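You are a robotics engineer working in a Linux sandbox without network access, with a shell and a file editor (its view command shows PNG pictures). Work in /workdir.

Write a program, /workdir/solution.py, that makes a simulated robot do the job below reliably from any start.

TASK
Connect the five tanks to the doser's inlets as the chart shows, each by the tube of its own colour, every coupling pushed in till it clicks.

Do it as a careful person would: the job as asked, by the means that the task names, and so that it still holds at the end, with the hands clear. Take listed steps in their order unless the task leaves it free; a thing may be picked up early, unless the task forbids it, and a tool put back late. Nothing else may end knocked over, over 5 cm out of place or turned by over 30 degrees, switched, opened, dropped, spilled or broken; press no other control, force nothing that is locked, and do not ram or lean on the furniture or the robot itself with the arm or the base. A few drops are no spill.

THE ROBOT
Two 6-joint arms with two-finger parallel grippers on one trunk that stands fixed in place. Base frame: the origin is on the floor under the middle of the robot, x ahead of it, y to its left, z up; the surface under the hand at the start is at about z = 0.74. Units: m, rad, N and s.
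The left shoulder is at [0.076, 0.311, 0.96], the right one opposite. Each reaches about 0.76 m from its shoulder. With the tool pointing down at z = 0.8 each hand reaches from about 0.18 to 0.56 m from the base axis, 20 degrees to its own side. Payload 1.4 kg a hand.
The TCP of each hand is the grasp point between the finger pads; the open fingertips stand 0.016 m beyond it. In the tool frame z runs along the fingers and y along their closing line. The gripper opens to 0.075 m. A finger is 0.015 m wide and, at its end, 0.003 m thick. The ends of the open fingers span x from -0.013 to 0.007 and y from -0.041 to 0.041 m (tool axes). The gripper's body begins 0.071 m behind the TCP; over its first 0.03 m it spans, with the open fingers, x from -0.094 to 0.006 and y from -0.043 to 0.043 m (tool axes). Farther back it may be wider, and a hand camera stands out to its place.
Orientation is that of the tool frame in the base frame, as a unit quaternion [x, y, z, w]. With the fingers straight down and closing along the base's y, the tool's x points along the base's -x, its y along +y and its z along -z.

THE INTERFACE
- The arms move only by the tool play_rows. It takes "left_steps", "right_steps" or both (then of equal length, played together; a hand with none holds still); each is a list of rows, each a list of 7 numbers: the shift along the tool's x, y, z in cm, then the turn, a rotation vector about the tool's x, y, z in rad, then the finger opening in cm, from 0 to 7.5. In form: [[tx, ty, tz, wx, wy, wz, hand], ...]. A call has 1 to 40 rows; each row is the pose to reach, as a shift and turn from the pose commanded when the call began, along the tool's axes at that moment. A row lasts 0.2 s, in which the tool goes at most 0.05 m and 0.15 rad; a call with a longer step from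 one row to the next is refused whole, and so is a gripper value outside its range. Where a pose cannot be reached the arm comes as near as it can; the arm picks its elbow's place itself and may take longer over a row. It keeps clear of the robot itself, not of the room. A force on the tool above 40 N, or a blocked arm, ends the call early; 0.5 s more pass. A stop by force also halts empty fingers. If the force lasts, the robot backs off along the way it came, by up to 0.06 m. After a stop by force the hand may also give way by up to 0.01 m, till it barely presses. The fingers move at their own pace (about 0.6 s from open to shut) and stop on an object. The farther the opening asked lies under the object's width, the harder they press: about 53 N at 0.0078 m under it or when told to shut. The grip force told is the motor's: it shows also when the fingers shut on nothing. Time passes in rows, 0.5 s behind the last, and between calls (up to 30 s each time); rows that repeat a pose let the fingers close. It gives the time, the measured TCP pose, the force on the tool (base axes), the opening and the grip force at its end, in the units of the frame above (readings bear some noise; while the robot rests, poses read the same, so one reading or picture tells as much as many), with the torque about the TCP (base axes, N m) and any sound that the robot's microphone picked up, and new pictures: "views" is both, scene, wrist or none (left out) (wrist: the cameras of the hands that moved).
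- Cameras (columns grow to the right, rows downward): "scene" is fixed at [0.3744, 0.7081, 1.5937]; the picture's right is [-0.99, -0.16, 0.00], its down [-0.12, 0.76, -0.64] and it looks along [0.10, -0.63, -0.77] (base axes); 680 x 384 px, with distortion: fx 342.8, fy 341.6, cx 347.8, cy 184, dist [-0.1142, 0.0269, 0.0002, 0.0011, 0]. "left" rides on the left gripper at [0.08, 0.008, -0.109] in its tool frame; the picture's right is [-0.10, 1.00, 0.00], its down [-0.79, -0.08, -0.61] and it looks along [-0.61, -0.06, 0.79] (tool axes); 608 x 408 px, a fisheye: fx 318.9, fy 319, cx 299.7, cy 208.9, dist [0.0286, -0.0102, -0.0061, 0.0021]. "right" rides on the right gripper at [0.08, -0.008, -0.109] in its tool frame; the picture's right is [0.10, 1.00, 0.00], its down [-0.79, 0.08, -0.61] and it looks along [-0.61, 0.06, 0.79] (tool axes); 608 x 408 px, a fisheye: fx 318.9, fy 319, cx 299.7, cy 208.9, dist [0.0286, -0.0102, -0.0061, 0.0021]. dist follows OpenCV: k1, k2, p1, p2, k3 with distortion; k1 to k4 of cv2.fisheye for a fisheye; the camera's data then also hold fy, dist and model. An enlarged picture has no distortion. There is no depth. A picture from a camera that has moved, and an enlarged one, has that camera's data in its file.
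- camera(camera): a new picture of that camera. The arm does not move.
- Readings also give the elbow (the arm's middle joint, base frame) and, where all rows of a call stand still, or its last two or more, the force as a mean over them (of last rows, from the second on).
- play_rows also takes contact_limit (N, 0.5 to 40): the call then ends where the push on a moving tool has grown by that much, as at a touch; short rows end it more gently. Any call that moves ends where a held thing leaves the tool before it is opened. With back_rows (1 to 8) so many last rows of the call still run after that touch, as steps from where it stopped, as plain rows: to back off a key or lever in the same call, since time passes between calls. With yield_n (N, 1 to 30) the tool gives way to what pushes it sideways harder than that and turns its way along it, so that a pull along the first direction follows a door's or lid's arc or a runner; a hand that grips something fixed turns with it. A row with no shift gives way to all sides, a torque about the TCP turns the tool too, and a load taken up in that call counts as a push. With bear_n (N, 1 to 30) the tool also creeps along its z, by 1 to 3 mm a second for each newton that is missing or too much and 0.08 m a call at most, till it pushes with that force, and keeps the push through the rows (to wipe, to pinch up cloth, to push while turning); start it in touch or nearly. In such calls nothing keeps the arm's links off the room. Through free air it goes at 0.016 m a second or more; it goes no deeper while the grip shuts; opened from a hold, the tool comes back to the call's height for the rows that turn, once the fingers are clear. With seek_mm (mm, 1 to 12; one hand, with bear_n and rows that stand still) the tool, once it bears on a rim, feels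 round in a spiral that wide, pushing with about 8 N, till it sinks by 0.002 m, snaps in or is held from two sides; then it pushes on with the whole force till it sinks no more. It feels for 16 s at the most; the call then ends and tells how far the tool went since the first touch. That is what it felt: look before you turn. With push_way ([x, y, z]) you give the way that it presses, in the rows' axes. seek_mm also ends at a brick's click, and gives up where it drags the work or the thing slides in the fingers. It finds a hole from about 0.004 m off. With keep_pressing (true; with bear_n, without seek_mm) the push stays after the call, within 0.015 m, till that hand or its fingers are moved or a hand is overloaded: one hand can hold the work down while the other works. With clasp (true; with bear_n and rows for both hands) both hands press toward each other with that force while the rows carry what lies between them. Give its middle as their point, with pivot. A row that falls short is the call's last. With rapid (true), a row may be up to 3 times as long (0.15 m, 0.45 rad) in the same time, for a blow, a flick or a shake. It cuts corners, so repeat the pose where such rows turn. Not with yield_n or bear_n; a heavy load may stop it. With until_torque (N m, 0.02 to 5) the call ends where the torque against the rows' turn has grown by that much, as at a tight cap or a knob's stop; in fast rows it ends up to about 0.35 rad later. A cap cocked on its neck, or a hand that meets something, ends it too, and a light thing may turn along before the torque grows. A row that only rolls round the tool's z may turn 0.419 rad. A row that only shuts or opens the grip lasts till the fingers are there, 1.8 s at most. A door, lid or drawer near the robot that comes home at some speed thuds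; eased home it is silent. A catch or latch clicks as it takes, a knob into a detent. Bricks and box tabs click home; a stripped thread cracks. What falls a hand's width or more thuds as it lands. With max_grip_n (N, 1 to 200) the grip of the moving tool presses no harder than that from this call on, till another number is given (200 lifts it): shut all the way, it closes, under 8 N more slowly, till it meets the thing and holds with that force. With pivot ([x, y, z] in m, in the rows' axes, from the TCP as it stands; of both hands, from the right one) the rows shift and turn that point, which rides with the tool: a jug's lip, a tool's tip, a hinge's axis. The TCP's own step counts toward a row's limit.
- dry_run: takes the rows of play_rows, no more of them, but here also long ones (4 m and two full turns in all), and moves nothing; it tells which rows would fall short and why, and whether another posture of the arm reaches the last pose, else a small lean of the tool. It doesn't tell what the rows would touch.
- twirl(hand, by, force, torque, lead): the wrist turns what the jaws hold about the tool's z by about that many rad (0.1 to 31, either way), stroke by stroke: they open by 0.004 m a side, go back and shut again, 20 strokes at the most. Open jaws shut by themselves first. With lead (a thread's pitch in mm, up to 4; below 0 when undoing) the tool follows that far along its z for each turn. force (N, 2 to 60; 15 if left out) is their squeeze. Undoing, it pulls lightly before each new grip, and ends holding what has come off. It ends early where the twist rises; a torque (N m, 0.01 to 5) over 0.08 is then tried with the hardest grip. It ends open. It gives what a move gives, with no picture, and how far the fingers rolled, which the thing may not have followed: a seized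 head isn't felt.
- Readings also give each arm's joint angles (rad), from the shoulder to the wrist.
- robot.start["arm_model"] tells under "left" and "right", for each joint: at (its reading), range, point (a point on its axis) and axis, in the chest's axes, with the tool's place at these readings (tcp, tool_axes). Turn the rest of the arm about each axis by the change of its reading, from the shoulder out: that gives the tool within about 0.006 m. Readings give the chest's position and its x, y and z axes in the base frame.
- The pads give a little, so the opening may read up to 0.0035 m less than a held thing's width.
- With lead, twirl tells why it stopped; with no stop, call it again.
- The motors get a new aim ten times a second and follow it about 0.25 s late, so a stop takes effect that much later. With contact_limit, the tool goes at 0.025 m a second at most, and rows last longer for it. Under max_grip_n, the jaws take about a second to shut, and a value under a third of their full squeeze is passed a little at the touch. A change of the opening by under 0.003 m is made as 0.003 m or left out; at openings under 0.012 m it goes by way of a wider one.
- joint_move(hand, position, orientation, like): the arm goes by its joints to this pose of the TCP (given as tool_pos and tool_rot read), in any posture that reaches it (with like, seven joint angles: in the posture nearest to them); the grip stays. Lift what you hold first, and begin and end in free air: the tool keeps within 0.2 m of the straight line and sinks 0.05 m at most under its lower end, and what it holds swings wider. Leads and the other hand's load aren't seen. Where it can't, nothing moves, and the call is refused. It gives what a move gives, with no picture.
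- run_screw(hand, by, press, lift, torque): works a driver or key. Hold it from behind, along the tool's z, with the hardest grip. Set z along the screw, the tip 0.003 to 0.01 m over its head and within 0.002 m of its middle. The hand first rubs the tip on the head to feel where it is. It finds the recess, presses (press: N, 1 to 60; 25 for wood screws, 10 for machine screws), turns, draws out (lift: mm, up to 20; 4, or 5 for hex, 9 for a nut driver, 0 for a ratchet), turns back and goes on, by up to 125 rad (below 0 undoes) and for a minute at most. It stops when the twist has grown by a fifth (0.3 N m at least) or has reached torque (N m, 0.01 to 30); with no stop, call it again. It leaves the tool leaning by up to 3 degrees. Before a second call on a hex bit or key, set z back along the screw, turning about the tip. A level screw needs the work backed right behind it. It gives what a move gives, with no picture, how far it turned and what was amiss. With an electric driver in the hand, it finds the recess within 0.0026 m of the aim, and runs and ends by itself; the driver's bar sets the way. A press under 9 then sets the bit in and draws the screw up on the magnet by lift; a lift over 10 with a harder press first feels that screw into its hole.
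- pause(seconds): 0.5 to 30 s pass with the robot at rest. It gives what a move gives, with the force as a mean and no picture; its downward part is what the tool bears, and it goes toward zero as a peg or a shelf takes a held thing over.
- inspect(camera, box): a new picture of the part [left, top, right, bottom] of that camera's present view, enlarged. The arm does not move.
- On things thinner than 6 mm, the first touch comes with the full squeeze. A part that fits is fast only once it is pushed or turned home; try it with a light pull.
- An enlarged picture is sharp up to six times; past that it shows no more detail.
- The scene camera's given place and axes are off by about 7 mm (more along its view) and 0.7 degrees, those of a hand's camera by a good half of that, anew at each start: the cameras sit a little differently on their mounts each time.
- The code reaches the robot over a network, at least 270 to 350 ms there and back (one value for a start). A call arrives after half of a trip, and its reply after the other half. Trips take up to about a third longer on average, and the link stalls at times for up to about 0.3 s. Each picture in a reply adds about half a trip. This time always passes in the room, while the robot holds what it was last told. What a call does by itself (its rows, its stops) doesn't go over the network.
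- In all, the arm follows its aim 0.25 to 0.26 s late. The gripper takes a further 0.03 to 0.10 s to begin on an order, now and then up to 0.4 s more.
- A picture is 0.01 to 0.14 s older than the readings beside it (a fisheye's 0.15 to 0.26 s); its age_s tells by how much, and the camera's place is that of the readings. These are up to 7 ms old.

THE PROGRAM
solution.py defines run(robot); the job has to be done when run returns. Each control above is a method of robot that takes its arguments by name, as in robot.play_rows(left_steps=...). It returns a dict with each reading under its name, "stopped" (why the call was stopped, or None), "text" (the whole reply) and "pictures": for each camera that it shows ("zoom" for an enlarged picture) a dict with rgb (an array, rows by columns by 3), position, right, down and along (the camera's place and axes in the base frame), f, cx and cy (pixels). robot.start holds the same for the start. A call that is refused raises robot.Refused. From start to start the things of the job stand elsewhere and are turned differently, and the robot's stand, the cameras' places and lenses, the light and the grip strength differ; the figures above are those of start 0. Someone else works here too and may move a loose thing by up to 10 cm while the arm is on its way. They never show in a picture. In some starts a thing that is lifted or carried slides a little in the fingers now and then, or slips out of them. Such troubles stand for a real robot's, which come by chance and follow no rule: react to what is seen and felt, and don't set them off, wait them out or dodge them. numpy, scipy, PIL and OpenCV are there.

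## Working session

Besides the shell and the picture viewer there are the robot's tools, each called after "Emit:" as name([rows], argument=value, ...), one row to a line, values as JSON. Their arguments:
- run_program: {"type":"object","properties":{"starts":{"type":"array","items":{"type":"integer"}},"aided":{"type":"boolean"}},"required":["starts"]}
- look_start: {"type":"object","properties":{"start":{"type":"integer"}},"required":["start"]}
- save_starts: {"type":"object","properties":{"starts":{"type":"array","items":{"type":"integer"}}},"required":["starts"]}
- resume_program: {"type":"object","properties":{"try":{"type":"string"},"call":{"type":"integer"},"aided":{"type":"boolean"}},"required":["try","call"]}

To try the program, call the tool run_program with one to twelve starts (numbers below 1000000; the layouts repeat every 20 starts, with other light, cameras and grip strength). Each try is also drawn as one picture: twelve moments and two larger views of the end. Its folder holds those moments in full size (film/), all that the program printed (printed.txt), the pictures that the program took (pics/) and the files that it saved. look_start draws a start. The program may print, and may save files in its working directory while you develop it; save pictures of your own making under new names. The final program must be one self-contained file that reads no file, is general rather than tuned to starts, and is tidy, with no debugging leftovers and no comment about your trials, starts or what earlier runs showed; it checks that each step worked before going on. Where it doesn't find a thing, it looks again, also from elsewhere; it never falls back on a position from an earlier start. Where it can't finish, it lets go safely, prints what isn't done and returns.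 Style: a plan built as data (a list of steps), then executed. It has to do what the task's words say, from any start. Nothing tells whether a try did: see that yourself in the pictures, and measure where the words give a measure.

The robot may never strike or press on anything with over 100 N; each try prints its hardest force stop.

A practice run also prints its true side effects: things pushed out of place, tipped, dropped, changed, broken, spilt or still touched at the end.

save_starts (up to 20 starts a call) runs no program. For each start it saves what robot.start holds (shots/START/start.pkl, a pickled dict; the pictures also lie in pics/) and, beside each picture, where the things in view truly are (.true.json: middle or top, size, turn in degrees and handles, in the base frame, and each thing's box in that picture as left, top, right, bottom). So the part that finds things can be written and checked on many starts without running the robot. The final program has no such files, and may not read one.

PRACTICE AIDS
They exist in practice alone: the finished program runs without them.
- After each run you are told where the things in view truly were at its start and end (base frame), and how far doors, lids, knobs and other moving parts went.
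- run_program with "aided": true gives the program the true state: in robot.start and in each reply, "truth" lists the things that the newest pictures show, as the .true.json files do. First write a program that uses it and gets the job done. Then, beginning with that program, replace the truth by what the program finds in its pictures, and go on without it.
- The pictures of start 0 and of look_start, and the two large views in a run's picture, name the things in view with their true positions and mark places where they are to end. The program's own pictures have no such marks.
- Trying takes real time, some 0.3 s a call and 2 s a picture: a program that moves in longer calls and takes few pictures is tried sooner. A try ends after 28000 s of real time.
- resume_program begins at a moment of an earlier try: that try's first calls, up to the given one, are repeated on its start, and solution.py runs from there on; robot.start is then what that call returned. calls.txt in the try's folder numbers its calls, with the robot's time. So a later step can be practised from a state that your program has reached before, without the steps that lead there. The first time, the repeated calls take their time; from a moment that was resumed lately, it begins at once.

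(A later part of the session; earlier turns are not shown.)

Emit:
run_program(starts=[247,261,220,235,238,226,224,229,243,254])

```text
start 247: the program ran to its end; ended at 1058 s after 615 calls; force stops 0; side effects: none; picture: runs/045_start247/film.png
truly, at the start (base frame, m): green tube middle [0.375, -0.032, 0.744]; green coupling middle [0.425, 0.256, 0.747], turned -13.0 degrees; green coupling middle [0.339, -0.323, 0.747], turned -8.0 degrees; yellow tube middle [0.436, 0.035, 0.743]; yellow coupling middle [0.446, 0.328, 0.747], turned -2.0 degrees; yellow coupling middle [0.429, -0.257, 0.747], turned -1.0 degrees; blue tube middle [0.266, 0.025, 0.743]; blue coupling middle [0.259, 0.318, 0.747], turned 1.0 degrees; blue coupling middle [0.272, -0.268, 0.747], turned 1.0 degrees; red tube middle [0.4, 0.169, 0.744]; red coupling middle [0.46, 0.456, 0.747], turned -11.0 degrees; red coupling middle [0.337, -0.117, 0.747], turned -17.0 degrees; purple tube middle [0.322, 0.07, 0.743]; purple coupling middle [0.34, 0.363, 0.747], turned -3.0 degrees; purple coupling middle [0.306, -0.222, 0.747], turned -3.0 degrees
truly, at the end (base frame, m): green tube middle [0.328, 0.126, 0.764]; green coupling middle [0.444, 0.319, 0.79], turned 91.0 degrees; green coupling middle [0.444, -0.065, 0.79], turned -90.0 degrees; yellow tube middle [0.308, 0.123, 0.762]; yellow coupling middle [0.444, 0.267, 0.79], turned -90.0 degrees; yellow coupling middle [0.444, -0.015, 0.79], turned 90.0 degrees; blue tube middle [0.322, 0.024, 0.766]; blue coupling middle [0.444, 0.215, 0.79], turned -90.0 degrees; blue coupling middle [0.444, -0.165, 0.79], turned 91.0 degrees; red tube middle [0.324, -0.025, 0.765]; red coupling middle [0.444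, 0.163, 0.79], turned -90.0 degrees; red coupling middle [0.444, -0.215, 0.79], turned 90.0 degrees; purple tube middle [0.301, 0.0, 0.763]; purple coupling middle [0.444, 0.111, 0.79], turned -90.0 degrees; purple coupling middle [0.444, -0.115, 0.79], turned 90.0 degrees
All five tubes are connected.

start 261: the program ran to its end; ended at 1351 s after 746 calls; force stops 0; side effects: none; picture: runs/045_start261/film.png
truly, at the start (base frame, m): green tube middle [0.412, 0.091, 0.75]; green coupling middle [0.446, 0.379, 0.747], turned -174.0 degrees; green coupling middle [0.337, -0.192, 0.747], turned 162.0 degrees; yellow tube middle [0.387, 0.153, 0.744]; yellow coupling middle [0.38, 0.441, 0.752], turned -11.0 degrees; yellow coupling middle [0.406, -0.138, 0.747], turned 0.0 degrees; blue tube middle [0.275, 0.147, 0.743]; blue coupling middle [0.276, 0.441, 0.747], turned 0.0 degrees; blue coupling middle [0.274, -0.146, 0.747], turned 0.0 degrees; red tube middle [0.409, 0.236, 0.744]; red coupling middle [0.431, 0.528, 0.748], turned -10.0 degrees; red coupling middle [0.418, -0.057, 0.747], turned 5.0 degrees; purple tube middle [0.388, 0.318, 0.744]; purple coupling middle [0.373, 0.61, 0.748], turned 1.0 degrees; purple coupling middle [0.436, 0.032, 0.748], turned 20.0 degrees; filter column middle [0.338, -0.629, 0.782], turned -180.0 degrees
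truly, at the end (base frame, m): green tube middle [0.328, 0.274, 0.764]; green coupling middle [0.444, 0.469, 0.79], turned 91.0 degrees; green coupling middle [0.444, 0.085, 0.79], turned -90.0 degrees; yellow tube middle [0.308, 0.274, 0.762]; yellow coupling middle [0.444, 0.417, 0.79], turned -90.0 degrees; yellow coupling middle [0.444, 0.135, 0.79], turned 90.0 degrees; blue tube middle [0.323, 0.175, 0.769]; blue coupling middle [0.444, 0.365, 0.79], turned -90.0 degrees; blue coupling middle [0.444, -0.015, 0.79], turned 91.0 degrees; red tube middle [0.324, 0.124, 0.768]; red coupling middle [0.444, 0.313, 0.79], turned -90.0 degrees; red coupling middle [0.444, -0.065, 0.79], turned 91.0 degrees; purple tube middle [0.302, 0.146, 0.76]; purple coupling middle [0.444, 0.261, 0.79], turned -90.0 degrees; purple coupling middle [0.444, 0.035, 0.79], turned 90.0 degrees; filter column middle [0.338, -0.629, 0.782], turned -180.0 degrees
All five tubes are connected.

start 220: the program ran to its end; ended at 1134 s after 675 calls; force stops 0; side effects: none; picture: runs/045_start220/film.png
truly, at the start (base frame, m): green tube middle [0.478, -0.095, 0.743]; green coupling middle [0.483, 0.198, 0.747], turned -1.0 degrees; green coupling middle [0.471, -0.388, 0.747], turned -1.0 degrees; yellow tube middle [0.446, 0.011, 0.744]; yellow coupling middle [0.467, 0.302, 0.747], turned -2.0 degrees; yellow coupling middle [0.407, -0.279, 0.747], turned -6.0 degrees; blue tube middle [0.382, -0.088, 0.743]; blue coupling middle [0.33, 0.195, 0.747], turned 24.0 degrees; blue coupling middle [0.388, -0.38, 0.747], turned 3.0 degrees; red tube middle [0.438, -0.001, 0.743]; red coupling middle [0.409, 0.287, 0.747], turned -1.0 degrees; red coupling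 middle [0.454, -0.287, 0.747], turned -10.0 degrees; purple tube middle [0.382, 0.16, 0.744]; purple coupling middle [0.421, 0.45, 0.747], turned -7.0 degrees; purple coupling middle [0.348, -0.13, 0.747], turned -4.0 degrees
truly, at the end (base frame, m): green tube middle [0.377, 0.126, 0.769]; green coupling middle [0.494, 0.319, 0.79], turned 90.0 degrees; green coupling middle [0.494, -0.065, 0.79], turned -90.0 degrees; yellow tube middle [0.357, 0.125, 0.765]; yellow coupling middle [0.494, 0.267, 0.79], turned -90.0 degrees; yellow coupling middle [0.494, -0.015, 0.79], turned 91.0 degrees; blue tube middle [0.374, 0.024, 0.765]; blue coupling middle [0.494, 0.215, 0.79], turned -90.0 degrees; blue coupling middle [0.494, -0.165, 0.79], turned 90.0 degrees; red tube middle [0.373, -0.023, 0.77]; red coupling middle [0.494, 0.163, 0.79], turned -90.0 degrees; red coupling middle [0.494, -0.215, 0.79], turned 90.0 degrees; purple tube middle [0.353, 0.001, 0.759]; purple coupling middle [0.494, 0.111, 0.79], turned -90.0 degrees; purple coupling middle [0.494, -0.115, 0.79], turned 90.0 degrees
Setback in take: the red coupling is not seen where it was.
All five tubes are connected.

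start 235: the program ran to its end; ended at 1167 s after 657 calls; force stops 0; side effects: none; picture: runs/045_start235/film.png
truly, at the start (base frame, m): green tube middle [0.416, 0.171, 0.745]; green coupling middle [0.389, 0.462, 0.747], turned 9.0 degrees; green coupling middle [0.403, -0.12, 0.748], turned -7.0 degrees; yellow tube middle [0.402, 0.063, 0.747]; yellow coupling middle [0.423, 0.353, 0.747], turned 1.0 degrees; yellow coupling middle [0.337, -0.22, 0.747], turned -17.0 degrees; blue tube middle [0.319, 0.147, 0.743]; blue coupling middle [0.323, 0.44, 0.747], turned -1.0 degrees; blue coupling middle [0.314, -0.146, 0.747], turned -1.0 degrees; red tube middle [0.441, 0.232, 0.743]; red coupling middle [0.458, 0.524, 0.747], turned -4.0 degrees; red coupling middle [0.421, -0.06, 0.747], turned -3.0 degrees; purple tube middle [0.362, 0.254, 0.743]; purple coupling middle [0.359, 0.547, 0.747], turned 1.0 degrees; purple coupling middle [0.361, -0.04, 0.747], turned -2.0 degrees; filter column middle [0.388, -0.629, 0.782], turned -180.0 degrees
truly, at the end (base frame, m): green tube middle [0.375, 0.276, 0.767]; green coupling middle [0.494, 0.469, 0.79], turned -90.0 degrees; green coupling middle [0.494, 0.085, 0.79], turned 90.0 degrees; yellow tube middle [0.358, 0.274, 0.76]; yellow coupling middle [0.494, 0.417, 0.79], turned -90.0 degrees; yellow coupling middle [0.494, 0.135, 0.79], turned 91.0 degrees; blue tube middle [0.373, 0.177, 0.769]; blue coupling middle [0.494, 0.365, 0.79], turned -90.0 degrees; blue coupling middle [0.494, -0.015, 0.79], turned 91.0 degrees; red tube middle [0.374, 0.125, 0.768]; red coupling middle [0.494, 0.313, 0.79], turned -90.0 degrees; red coupling middle [0.494, -0.065, 0.79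], turned 90.0 degrees; purple tube middle [0.352, 0.151, 0.759]; purple coupling middle [0.494, 0.261, 0.79], turned -90.0 degrees; purple coupling middle [0.494, 0.035, 0.79], turned 90.0 degrees; filter column middle [0.388, -0.629, 0.782], turned -180.0 degrees
All five tubes are connected.

start 238: the program ran to its end; ended at 1174 s after 658 calls; force stops 0; side effects: none; picture: runs/045_start238/film.png
truly, at the start (base frame, m): green tube middle [0.393, 0.029, 0.744]; green coupling middle [0.377, 0.32, 0.747], turned 4.0 degrees; green coupling middle [0.429, -0.261, 0.747], turned 11.0 degrees; yellow tube middle [0.474, 0.096, 0.743]; yellow coupling middle [0.469, 0.388, 0.747], turned 1.0 degrees; yellow coupling middle [0.479, -0.198, 0.747], turned 1.0 degrees; blue tube middle [0.328, 0.065, 0.743]; blue coupling middle [0.325, 0.358, 0.747], turned 1.0 degrees; blue coupling middle [0.33, -0.228, 0.747], turned 0.0 degrees; red tube middle [0.413, 0.141, 0.748]; red coupling middle [0.313, 0.415, 0.747], turned 31.0 degrees; red coupling middle [0.492, -0.141, 0.747], turned 18.0 degrees; purple tube middle [0.39, 0.287, 0.743]; purple coupling middle [0.43, 0.577, 0.747], turned -7.0 degrees; purple coupling middle [0.353, -0.004, 0.747], turned -8.0 degrees; filter column middle [0.388, -0.679, 0.782], turned -180.0 degrees
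truly, at the end (base frame, m): green tube middle [0.375, 0.227, 0.768]; green coupling middle [0.494, 0.419, 0.79], turned -89.0 degrees; green coupling middle [0.494, 0.035, 0.79], turned 90.0 degrees; yellow tube middle [0.358, 0.225, 0.761]; yellow coupling middle [0.494, 0.367, 0.79], turned -90.0 degrees; yellow coupling middle [0.494, 0.085, 0.79], turned 91.0 degrees; blue tube middle [0.375, 0.125, 0.762]; blue coupling middle [0.494, 0.315, 0.79], turned -90.0 degrees; blue coupling middle [0.494, -0.065, 0.79], turned 90.0 degrees; red tube middle [0.374, 0.076, 0.765]; red coupling middle [0.494, 0.263, 0.79], turned -90.0 degrees; red coupling middle [0.494, -0.115, 0.79], turned 90.0 degrees; purple tube middle [0.351, 0.101, 0.762]; purple coupling middle [0.494, 0.211, 0.79], turned -90.0 degrees; purple coupling middle [0.494, -0.015, 0.79], turned 91.0 degrees; filter column middle [0.388, -0.679, 0.782], turned -180.0 degrees
All five tubes are connected.

start 226: the program ran to its end; ended at 1104 s after 648 calls; force stops 1, the hardest at 40 N; side effects: none; picture: runs/045_start226/film.png
truly, at the start (base frame, m): green tube middle [0.402, -0.026, 0.743]; green coupling middle [0.446, 0.262, 0.748], turned -11.0 degrees; green coupling middle [0.383, -0.318, 0.747], turned -4.0 degrees; yellow tube middle [0.432, 0.151, 0.743]; yellow coupling middle [0.426, 0.442, 0.747], turned -1.0 degrees; yellow coupling middle [0.418, -0.14, 0.747], turned -3.0 degrees; blue tube middle [0.268, 0.133, 0.743]; blue coupling middle [0.273, 0.426, 0.747], turned -1.0 degrees; blue coupling middle [0.263, -0.16, 0.747], turned -1.0 degrees; red tube middle [0.397, 0.021, 0.745]; red coupling middle [0.376, 0.308, 0.747], turned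 -8.0 degrees; red coupling middle [0.463, -0.263, 0.747], turned 10.0 degrees; purple tube middle [0.313, 0.12, 0.743]; purple coupling middle [0.316, 0.413, 0.747], turned 0.0 degrees; purple coupling middle [0.312, -0.173, 0.747], turned 0.0 degrees; filter column middle [0.338, -0.729, 0.782], turned -180.0 degrees
truly, at the end (base frame, m): green tube middle [0.326, 0.175, 0.773]; green coupling middle [0.444, 0.369, 0.79], turned 91.0 degrees; green coupling middle [0.444, -0.015, 0.79], turned -89.0 degrees; yellow tube middle [0.307, 0.173, 0.763]; yellow coupling middle [0.444, 0.317, 0.79], turned -90.0 degrees; yellow coupling middle [0.444, 0.035, 0.79], turned 91.0 degrees; blue tube middle [0.323, 0.074, 0.767]; blue coupling middle [0.444, 0.265, 0.79], turned -90.0 degrees; blue coupling middle [0.444, -0.115, 0.79], turned 90.0 degrees; red tube middle [0.324, 0.027, 0.766]; red coupling middle [0.444, 0.213, 0.79], turned -90.0 degrees; red coupling middle [0.444, -0.165, 0.79], turned 89.0 degrees; purple tube middle [0.302, 0.049, 0.759]; purple coupling middle [0.444, 0.161, 0.79], turned -90.0 degrees; purple coupling middle [0.444, -0.065, 0.79], turned 90.0 degrees; filter column middle [0.338, -0.729, 0.782], turned -180.0 degrees
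All five tubes are connected.

start 224: the program ran to its end; ended at 1431 s after 833 calls; force stops 2, the hardest at 43 N; side effects: none; picture: runs/045_start224/film.png
truly, at the start (base frame, m): green tube middle [0.428, -0.006, 0.745]; green coupling middle [0.379, 0.283, 0.748], turned 13.0 degrees; green coupling middle [0.45, -0.298, 0.747], turned 0.0 degrees; yellow tube middle [0.459, 0.142, 0.743]; yellow coupling middle [0.46, 0.431, 0.747], turned -12.0 degrees; yellow coupling middle [0.465, -0.15, 0.747], turned -4.0 degrees; blue tube middle [0.45, 0.014, 0.744]; blue coupling middle [0.496, 0.302, 0.747], turned -3.0 degrees; blue coupling middle [0.397, -0.273, 0.747], turned -9.0 degrees; red tube middle [0.395, 0.105, 0.743]; red coupling middle [0.394, 0.398, 0.747], turned 3.0 degrees; red coupling middle [0.402, -0.188, 0.747], turned 1.0 degrees; purple tube middle [0.355, 0.09, 0.743]; purple coupling middle [0.361, 0.383, 0.747], turned -1.0 degrees; purple coupling middle [0.35, -0.203, 0.747], turned -1.0 degrees
truly, at the end (base frame, m): green tube middle [0.38, 0.168, 0.757]; green coupling middle [0.494, 0.369, 0.79], turned -90.0 degrees; green coupling middle [0.494, -0.015, 0.79], turned 90.0 degrees; yellow tube middle [0.358, 0.171, 0.76]; yellow coupling middle [0.494, 0.317, 0.79], turned -90.0 degrees; yellow coupling middle [0.494, 0.035, 0.79], turned 90.0 degrees; blue tube middle [0.377, 0.077, 0.764]; blue coupling middle [0.494, 0.265, 0.79], turned -88.0 degrees; blue coupling middle [0.494, -0.115, 0.79], turned 90.0 degrees; red tube middle [0.373, 0.026, 0.768]; red coupling middle [0.494, 0.213, 0.79], turned -90.0 degrees; red coupling middle [0.494, -0.165, 0.79], turned 90.0 degrees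; purple tube middle [0.352, 0.048, 0.761]; purple coupling middle [0.494, 0.161, 0.79], turned -90.0 degrees; purple coupling middle [0.494, -0.065, 0.79], turned 90.0 degrees; filter column middle [0.388, -0.729, 0.782], turned -180.0 degrees
Setback in regrasp: the right hand missed its tube.
Setback in take: the left hand missed its tube.
All five tubes are connected.

start 229: the program ran to its end; ended at 1023 s after 586 calls; force stops 1, the hardest at 43 N; side effects: none; picture: runs/045_start229/film.png
truly, at the start (base frame, m): green tube middle [0.392, 0.04, 0.746]; green coupling middle [0.29, 0.314, 0.747], turned 23.0 degrees; green coupling middle [0.457, -0.244, 0.747], turned 6.0 degrees; yellow tube middle [0.38, 0.054, 0.744]; yellow coupling middle [0.415, 0.343, 0.747], turned 4.0 degrees; yellow coupling middle [0.342, -0.235, 0.747], turned -4.0 degrees; blue tube middle [0.265, 0.11, 0.743]; blue coupling middle [0.259, 0.403, 0.747], turned 1.0 degrees; blue coupling middle [0.271, -0.183, 0.747], turned 1.0 degrees; red tube middle [0.397, 0.252, 0.743]; red coupling middle [0.373, 0.541, 0.747], turned -2.0 degrees; red coupling middle [0.443, -0.037, 0.747], turned 8.0 degrees; purple tube middle [0.344, 0.167, 0.744]; purple coupling middle [0.336, 0.459, 0.747], turned 2.0 degrees; purple coupling middle [0.41, -0.109, 0.748], turned 34.0 degrees; filter column middle [0.338, -0.679, 0.782], turned -180.0 degrees
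truly, at the end (base frame, m): green tube middle [0.327, 0.228, 0.761]; green coupling middle [0.444, 0.419, 0.79], turned -89.0 degrees; green coupling middle [0.444, 0.035, 0.79], turned 89.0 degrees; yellow tube middle [0.308, 0.221, 0.76]; yellow coupling middle [0.444, 0.367, 0.79], turned -90.0 degrees; yellow coupling middle [0.444, 0.085, 0.79], turned 90.0 degrees; blue tube middle [0.323, 0.124, 0.767]; blue coupling middle [0.444, 0.315, 0.79], turned -90.0 degrees; blue coupling middle [0.444, -0.065, 0.79], turned 90.0 degrees; red tube middle [0.324, 0.076, 0.764]; red coupling middle [0.444, 0.263, 0.79], turned -90.0 degrees; red coupling middle [0.444, -0.115, 0.79], turned 90.0 degrees; purple tube middle [0.301, 0.1, 0.762]; purple coupling middle [0.444, 0.211, 0.79], turned -90.0 degrees; purple coupling middle [0.444, -0.015, 0.79], turned 91.0 degrees; filter column middle [0.338, -0.679, 0.782], turned -180.0 degrees
All five tubes are connected.

start 243: the program ran to its end; ended at 1138 s after 688 calls; force stops 1, the hardest at 40 N; side effects: none; picture: runs/045_start243/film.png
truly, at the start (base frame, m): green tube middle [0.411, -0.051, 0.744]; green coupling middle [0.373, 0.239, 0.747], turned 3.0 degrees; green coupling middle [0.434, -0.34, 0.747], turned -4.0 degrees; yellow tube middle [0.488, 0.04, 0.746]; yellow coupling middle [0.477, 0.332, 0.748], turned 6.0 degrees; yellow coupling middle [0.482, -0.253, 0.748], turned -2.0 degrees; blue tube middle [0.32, 0.04, 0.743]; blue coupling middle [0.318, 0.333, 0.747], turned 0.0 degrees; blue coupling middle [0.322, -0.253, 0.747], turned 0.0 degrees; red tube middle [0.491, 0.164, 0.745]; red coupling middle [0.502, 0.456, 0.748], turned -3.0 degrees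; red coupling middle [0.47, -0.127, 0.748], turned -8.0 degrees; purple tube middle [0.424, 0.038, 0.743]; purple coupling middle [0.446, 0.328, 0.747], turned 1.0 degrees; purple coupling middle [0.38, -0.25, 0.747], turned -7.0 degrees; filter column middle [0.388, -0.779, 0.782], turned -180.0 degrees
truly, at the end (base frame, m): green tube middle [0.375, 0.127, 0.768]; green coupling middle [0.494, 0.319, 0.79], turned -89.0 degrees; green coupling middle [0.494, -0.065, 0.79], turned 90.0 degrees; yellow tube middle [0.358, 0.124, 0.759]; yellow coupling middle [0.494, 0.267, 0.79], turned -90.0 degrees; yellow coupling middle [0.494, -0.015, 0.79], turned 90.0 degrees; blue tube middle [0.373, 0.024, 0.764]; blue coupling middle [0.494, 0.215, 0.79], turned -90.0 degrees; blue coupling middle [0.494, -0.165, 0.79], turned 90.0 degrees; red tube middle [0.376, -0.026, 0.769]; red coupling middle [0.494, 0.163, 0.79], turned 90.0 degrees; red coupling middle [0.494, -0.215, 0.79], turned -90.0 degrees; purple tube middle [0.351, 0.0, 0.763]; purple coupling middle [0.494, 0.111, 0.79], turned -90.0 degrees; purple coupling middle [0.494, -0.115, 0.79], turned 90.0 degrees
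All five tubes are connected.

start 254: the program ran to its end; ended at 1237 s after 734 calls; force stops 0; side effects: none; picture: runs/045_start254/film.png
truly, at the start (base frame, m): green tube middle [0.429, -0.082, 0.744]; green coupling middle [0.487, 0.205, 0.748], turned -15.0 degrees; green coupling middle [0.381, -0.371, 0.748], turned -9.0 degrees; yellow tube middle [0.479, 0.057, 0.743]; yellow coupling middle [0.473, 0.35, 0.747], turned 3.0 degrees; yellow coupling middle [0.482, -0.236, 0.747], turned 1.0 degrees; blue tube middle [0.379, -0.001, 0.744]; blue coupling middle [0.406, 0.289, 0.747], turned -1.0 degrees; blue coupling middle [0.358, -0.292, 0.747], turned 6.0 degrees; red tube middle [0.397, 0.06, 0.743]; red coupling middle [0.392, 0.353, 0.747], turned 0.0 degrees; red coupling middle [0.415, -0.233, 0.748], turned 4.0 degrees; purple tube middle [0.46, 0.142, 0.743]; purple coupling middle [0.458, 0.435, 0.747], turned 0.0 degrees; purple coupling middle [0.464, -0.151, 0.747], turned 1.0 degrees; filter column middle [0.388, -0.779, 0.782], turned -180.0 degrees
truly, at the end (base frame, m): green tube middle [0.378, 0.125, 0.767]; green coupling middle [0.494, 0.319, 0.79], turned 91.0 degrees; green coupling middle [0.494, -0.065, 0.79], turned -90.0 degrees; yellow tube middle [0.358, 0.123, 0.76]; yellow coupling middle [0.494, 0.267, 0.79], turned -90.0 degrees; yellow coupling middle [0.494, -0.015, 0.79], turned 91.0 degrees; blue tube middle [0.375, 0.025, 0.772]; blue coupling middle [0.494, 0.215, 0.79], turned 90.0 degrees; blue coupling middle [0.494, -0.165, 0.79], turned -90.0 degrees; red tube middle [0.373, -0.024, 0.77]; red coupling middle [0.494, 0.163, 0.79], turned -90.0 degrees; red coupling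 middle [0.494, -0.215, 0.79], turned 90.0 degrees; purple tube middle [0.352, -0.002, 0.761]; purple coupling middle [0.494, 0.111, 0.79], turned -90.0 degrees; purple coupling middle [0.494, -0.115, 0.79], turned 90.0 degrees
All five tubes are connected.
```

```bash
cd /workdir && wc -l solution.py && cat src/*.py | cmp - solution.py && echo same && python -m py_compile solution.py && echo compiles && grep -nE "open\(|pickle|imwrite|truth|np\.load|np\.save" solution.py | head; ls runs | tail -12
```

```text
1771 solution.py
same
compiles
044_start239
044_start241
045_start220
045_start224
045_start226
045_start229
045_start235
045_start238
045_start243
045_start247
045_start254
045_start261
```

View /workdir/runs/045_start224/film.png

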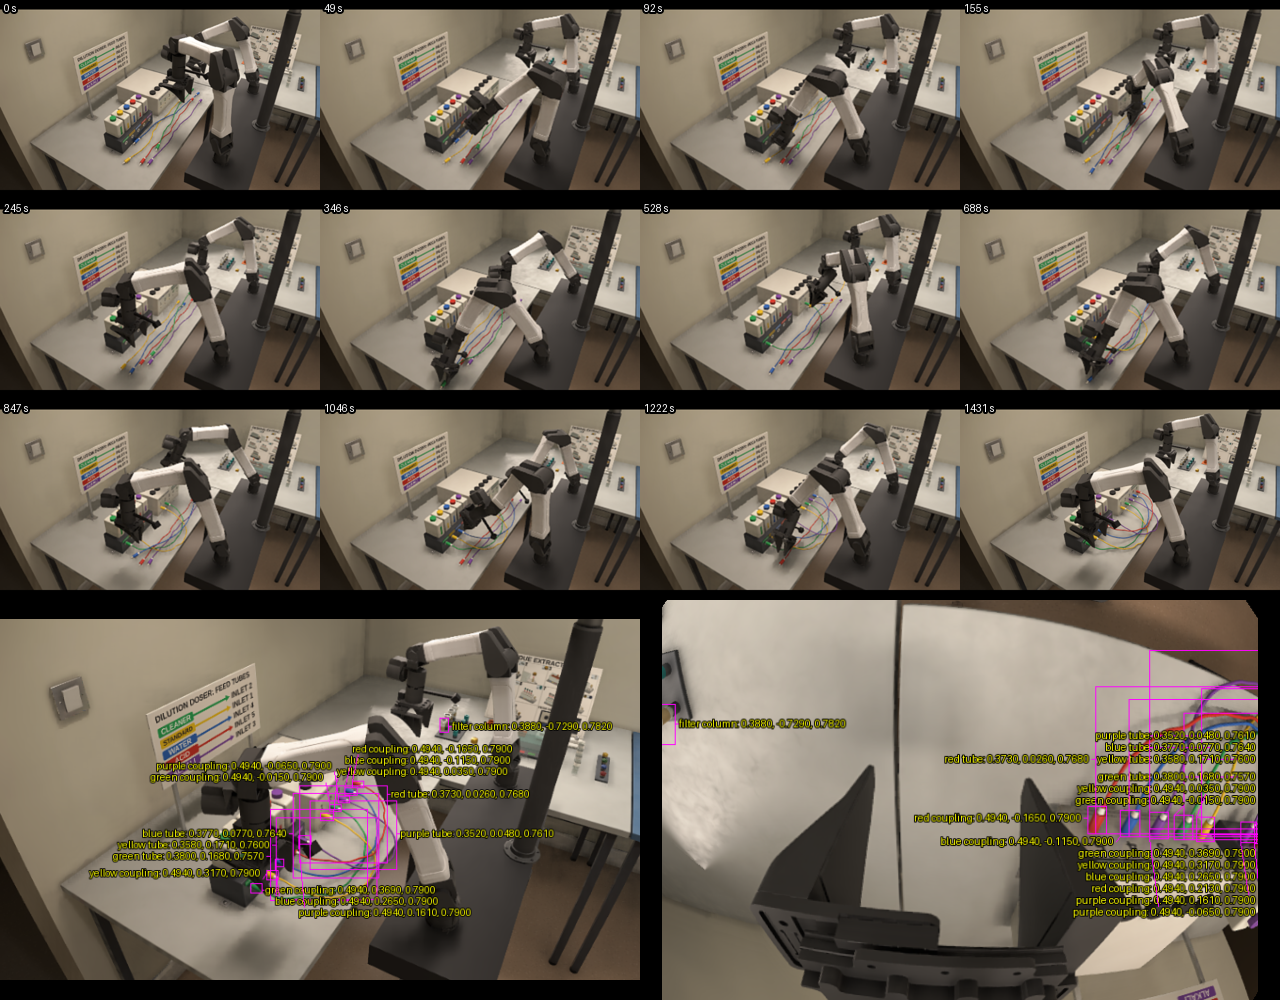

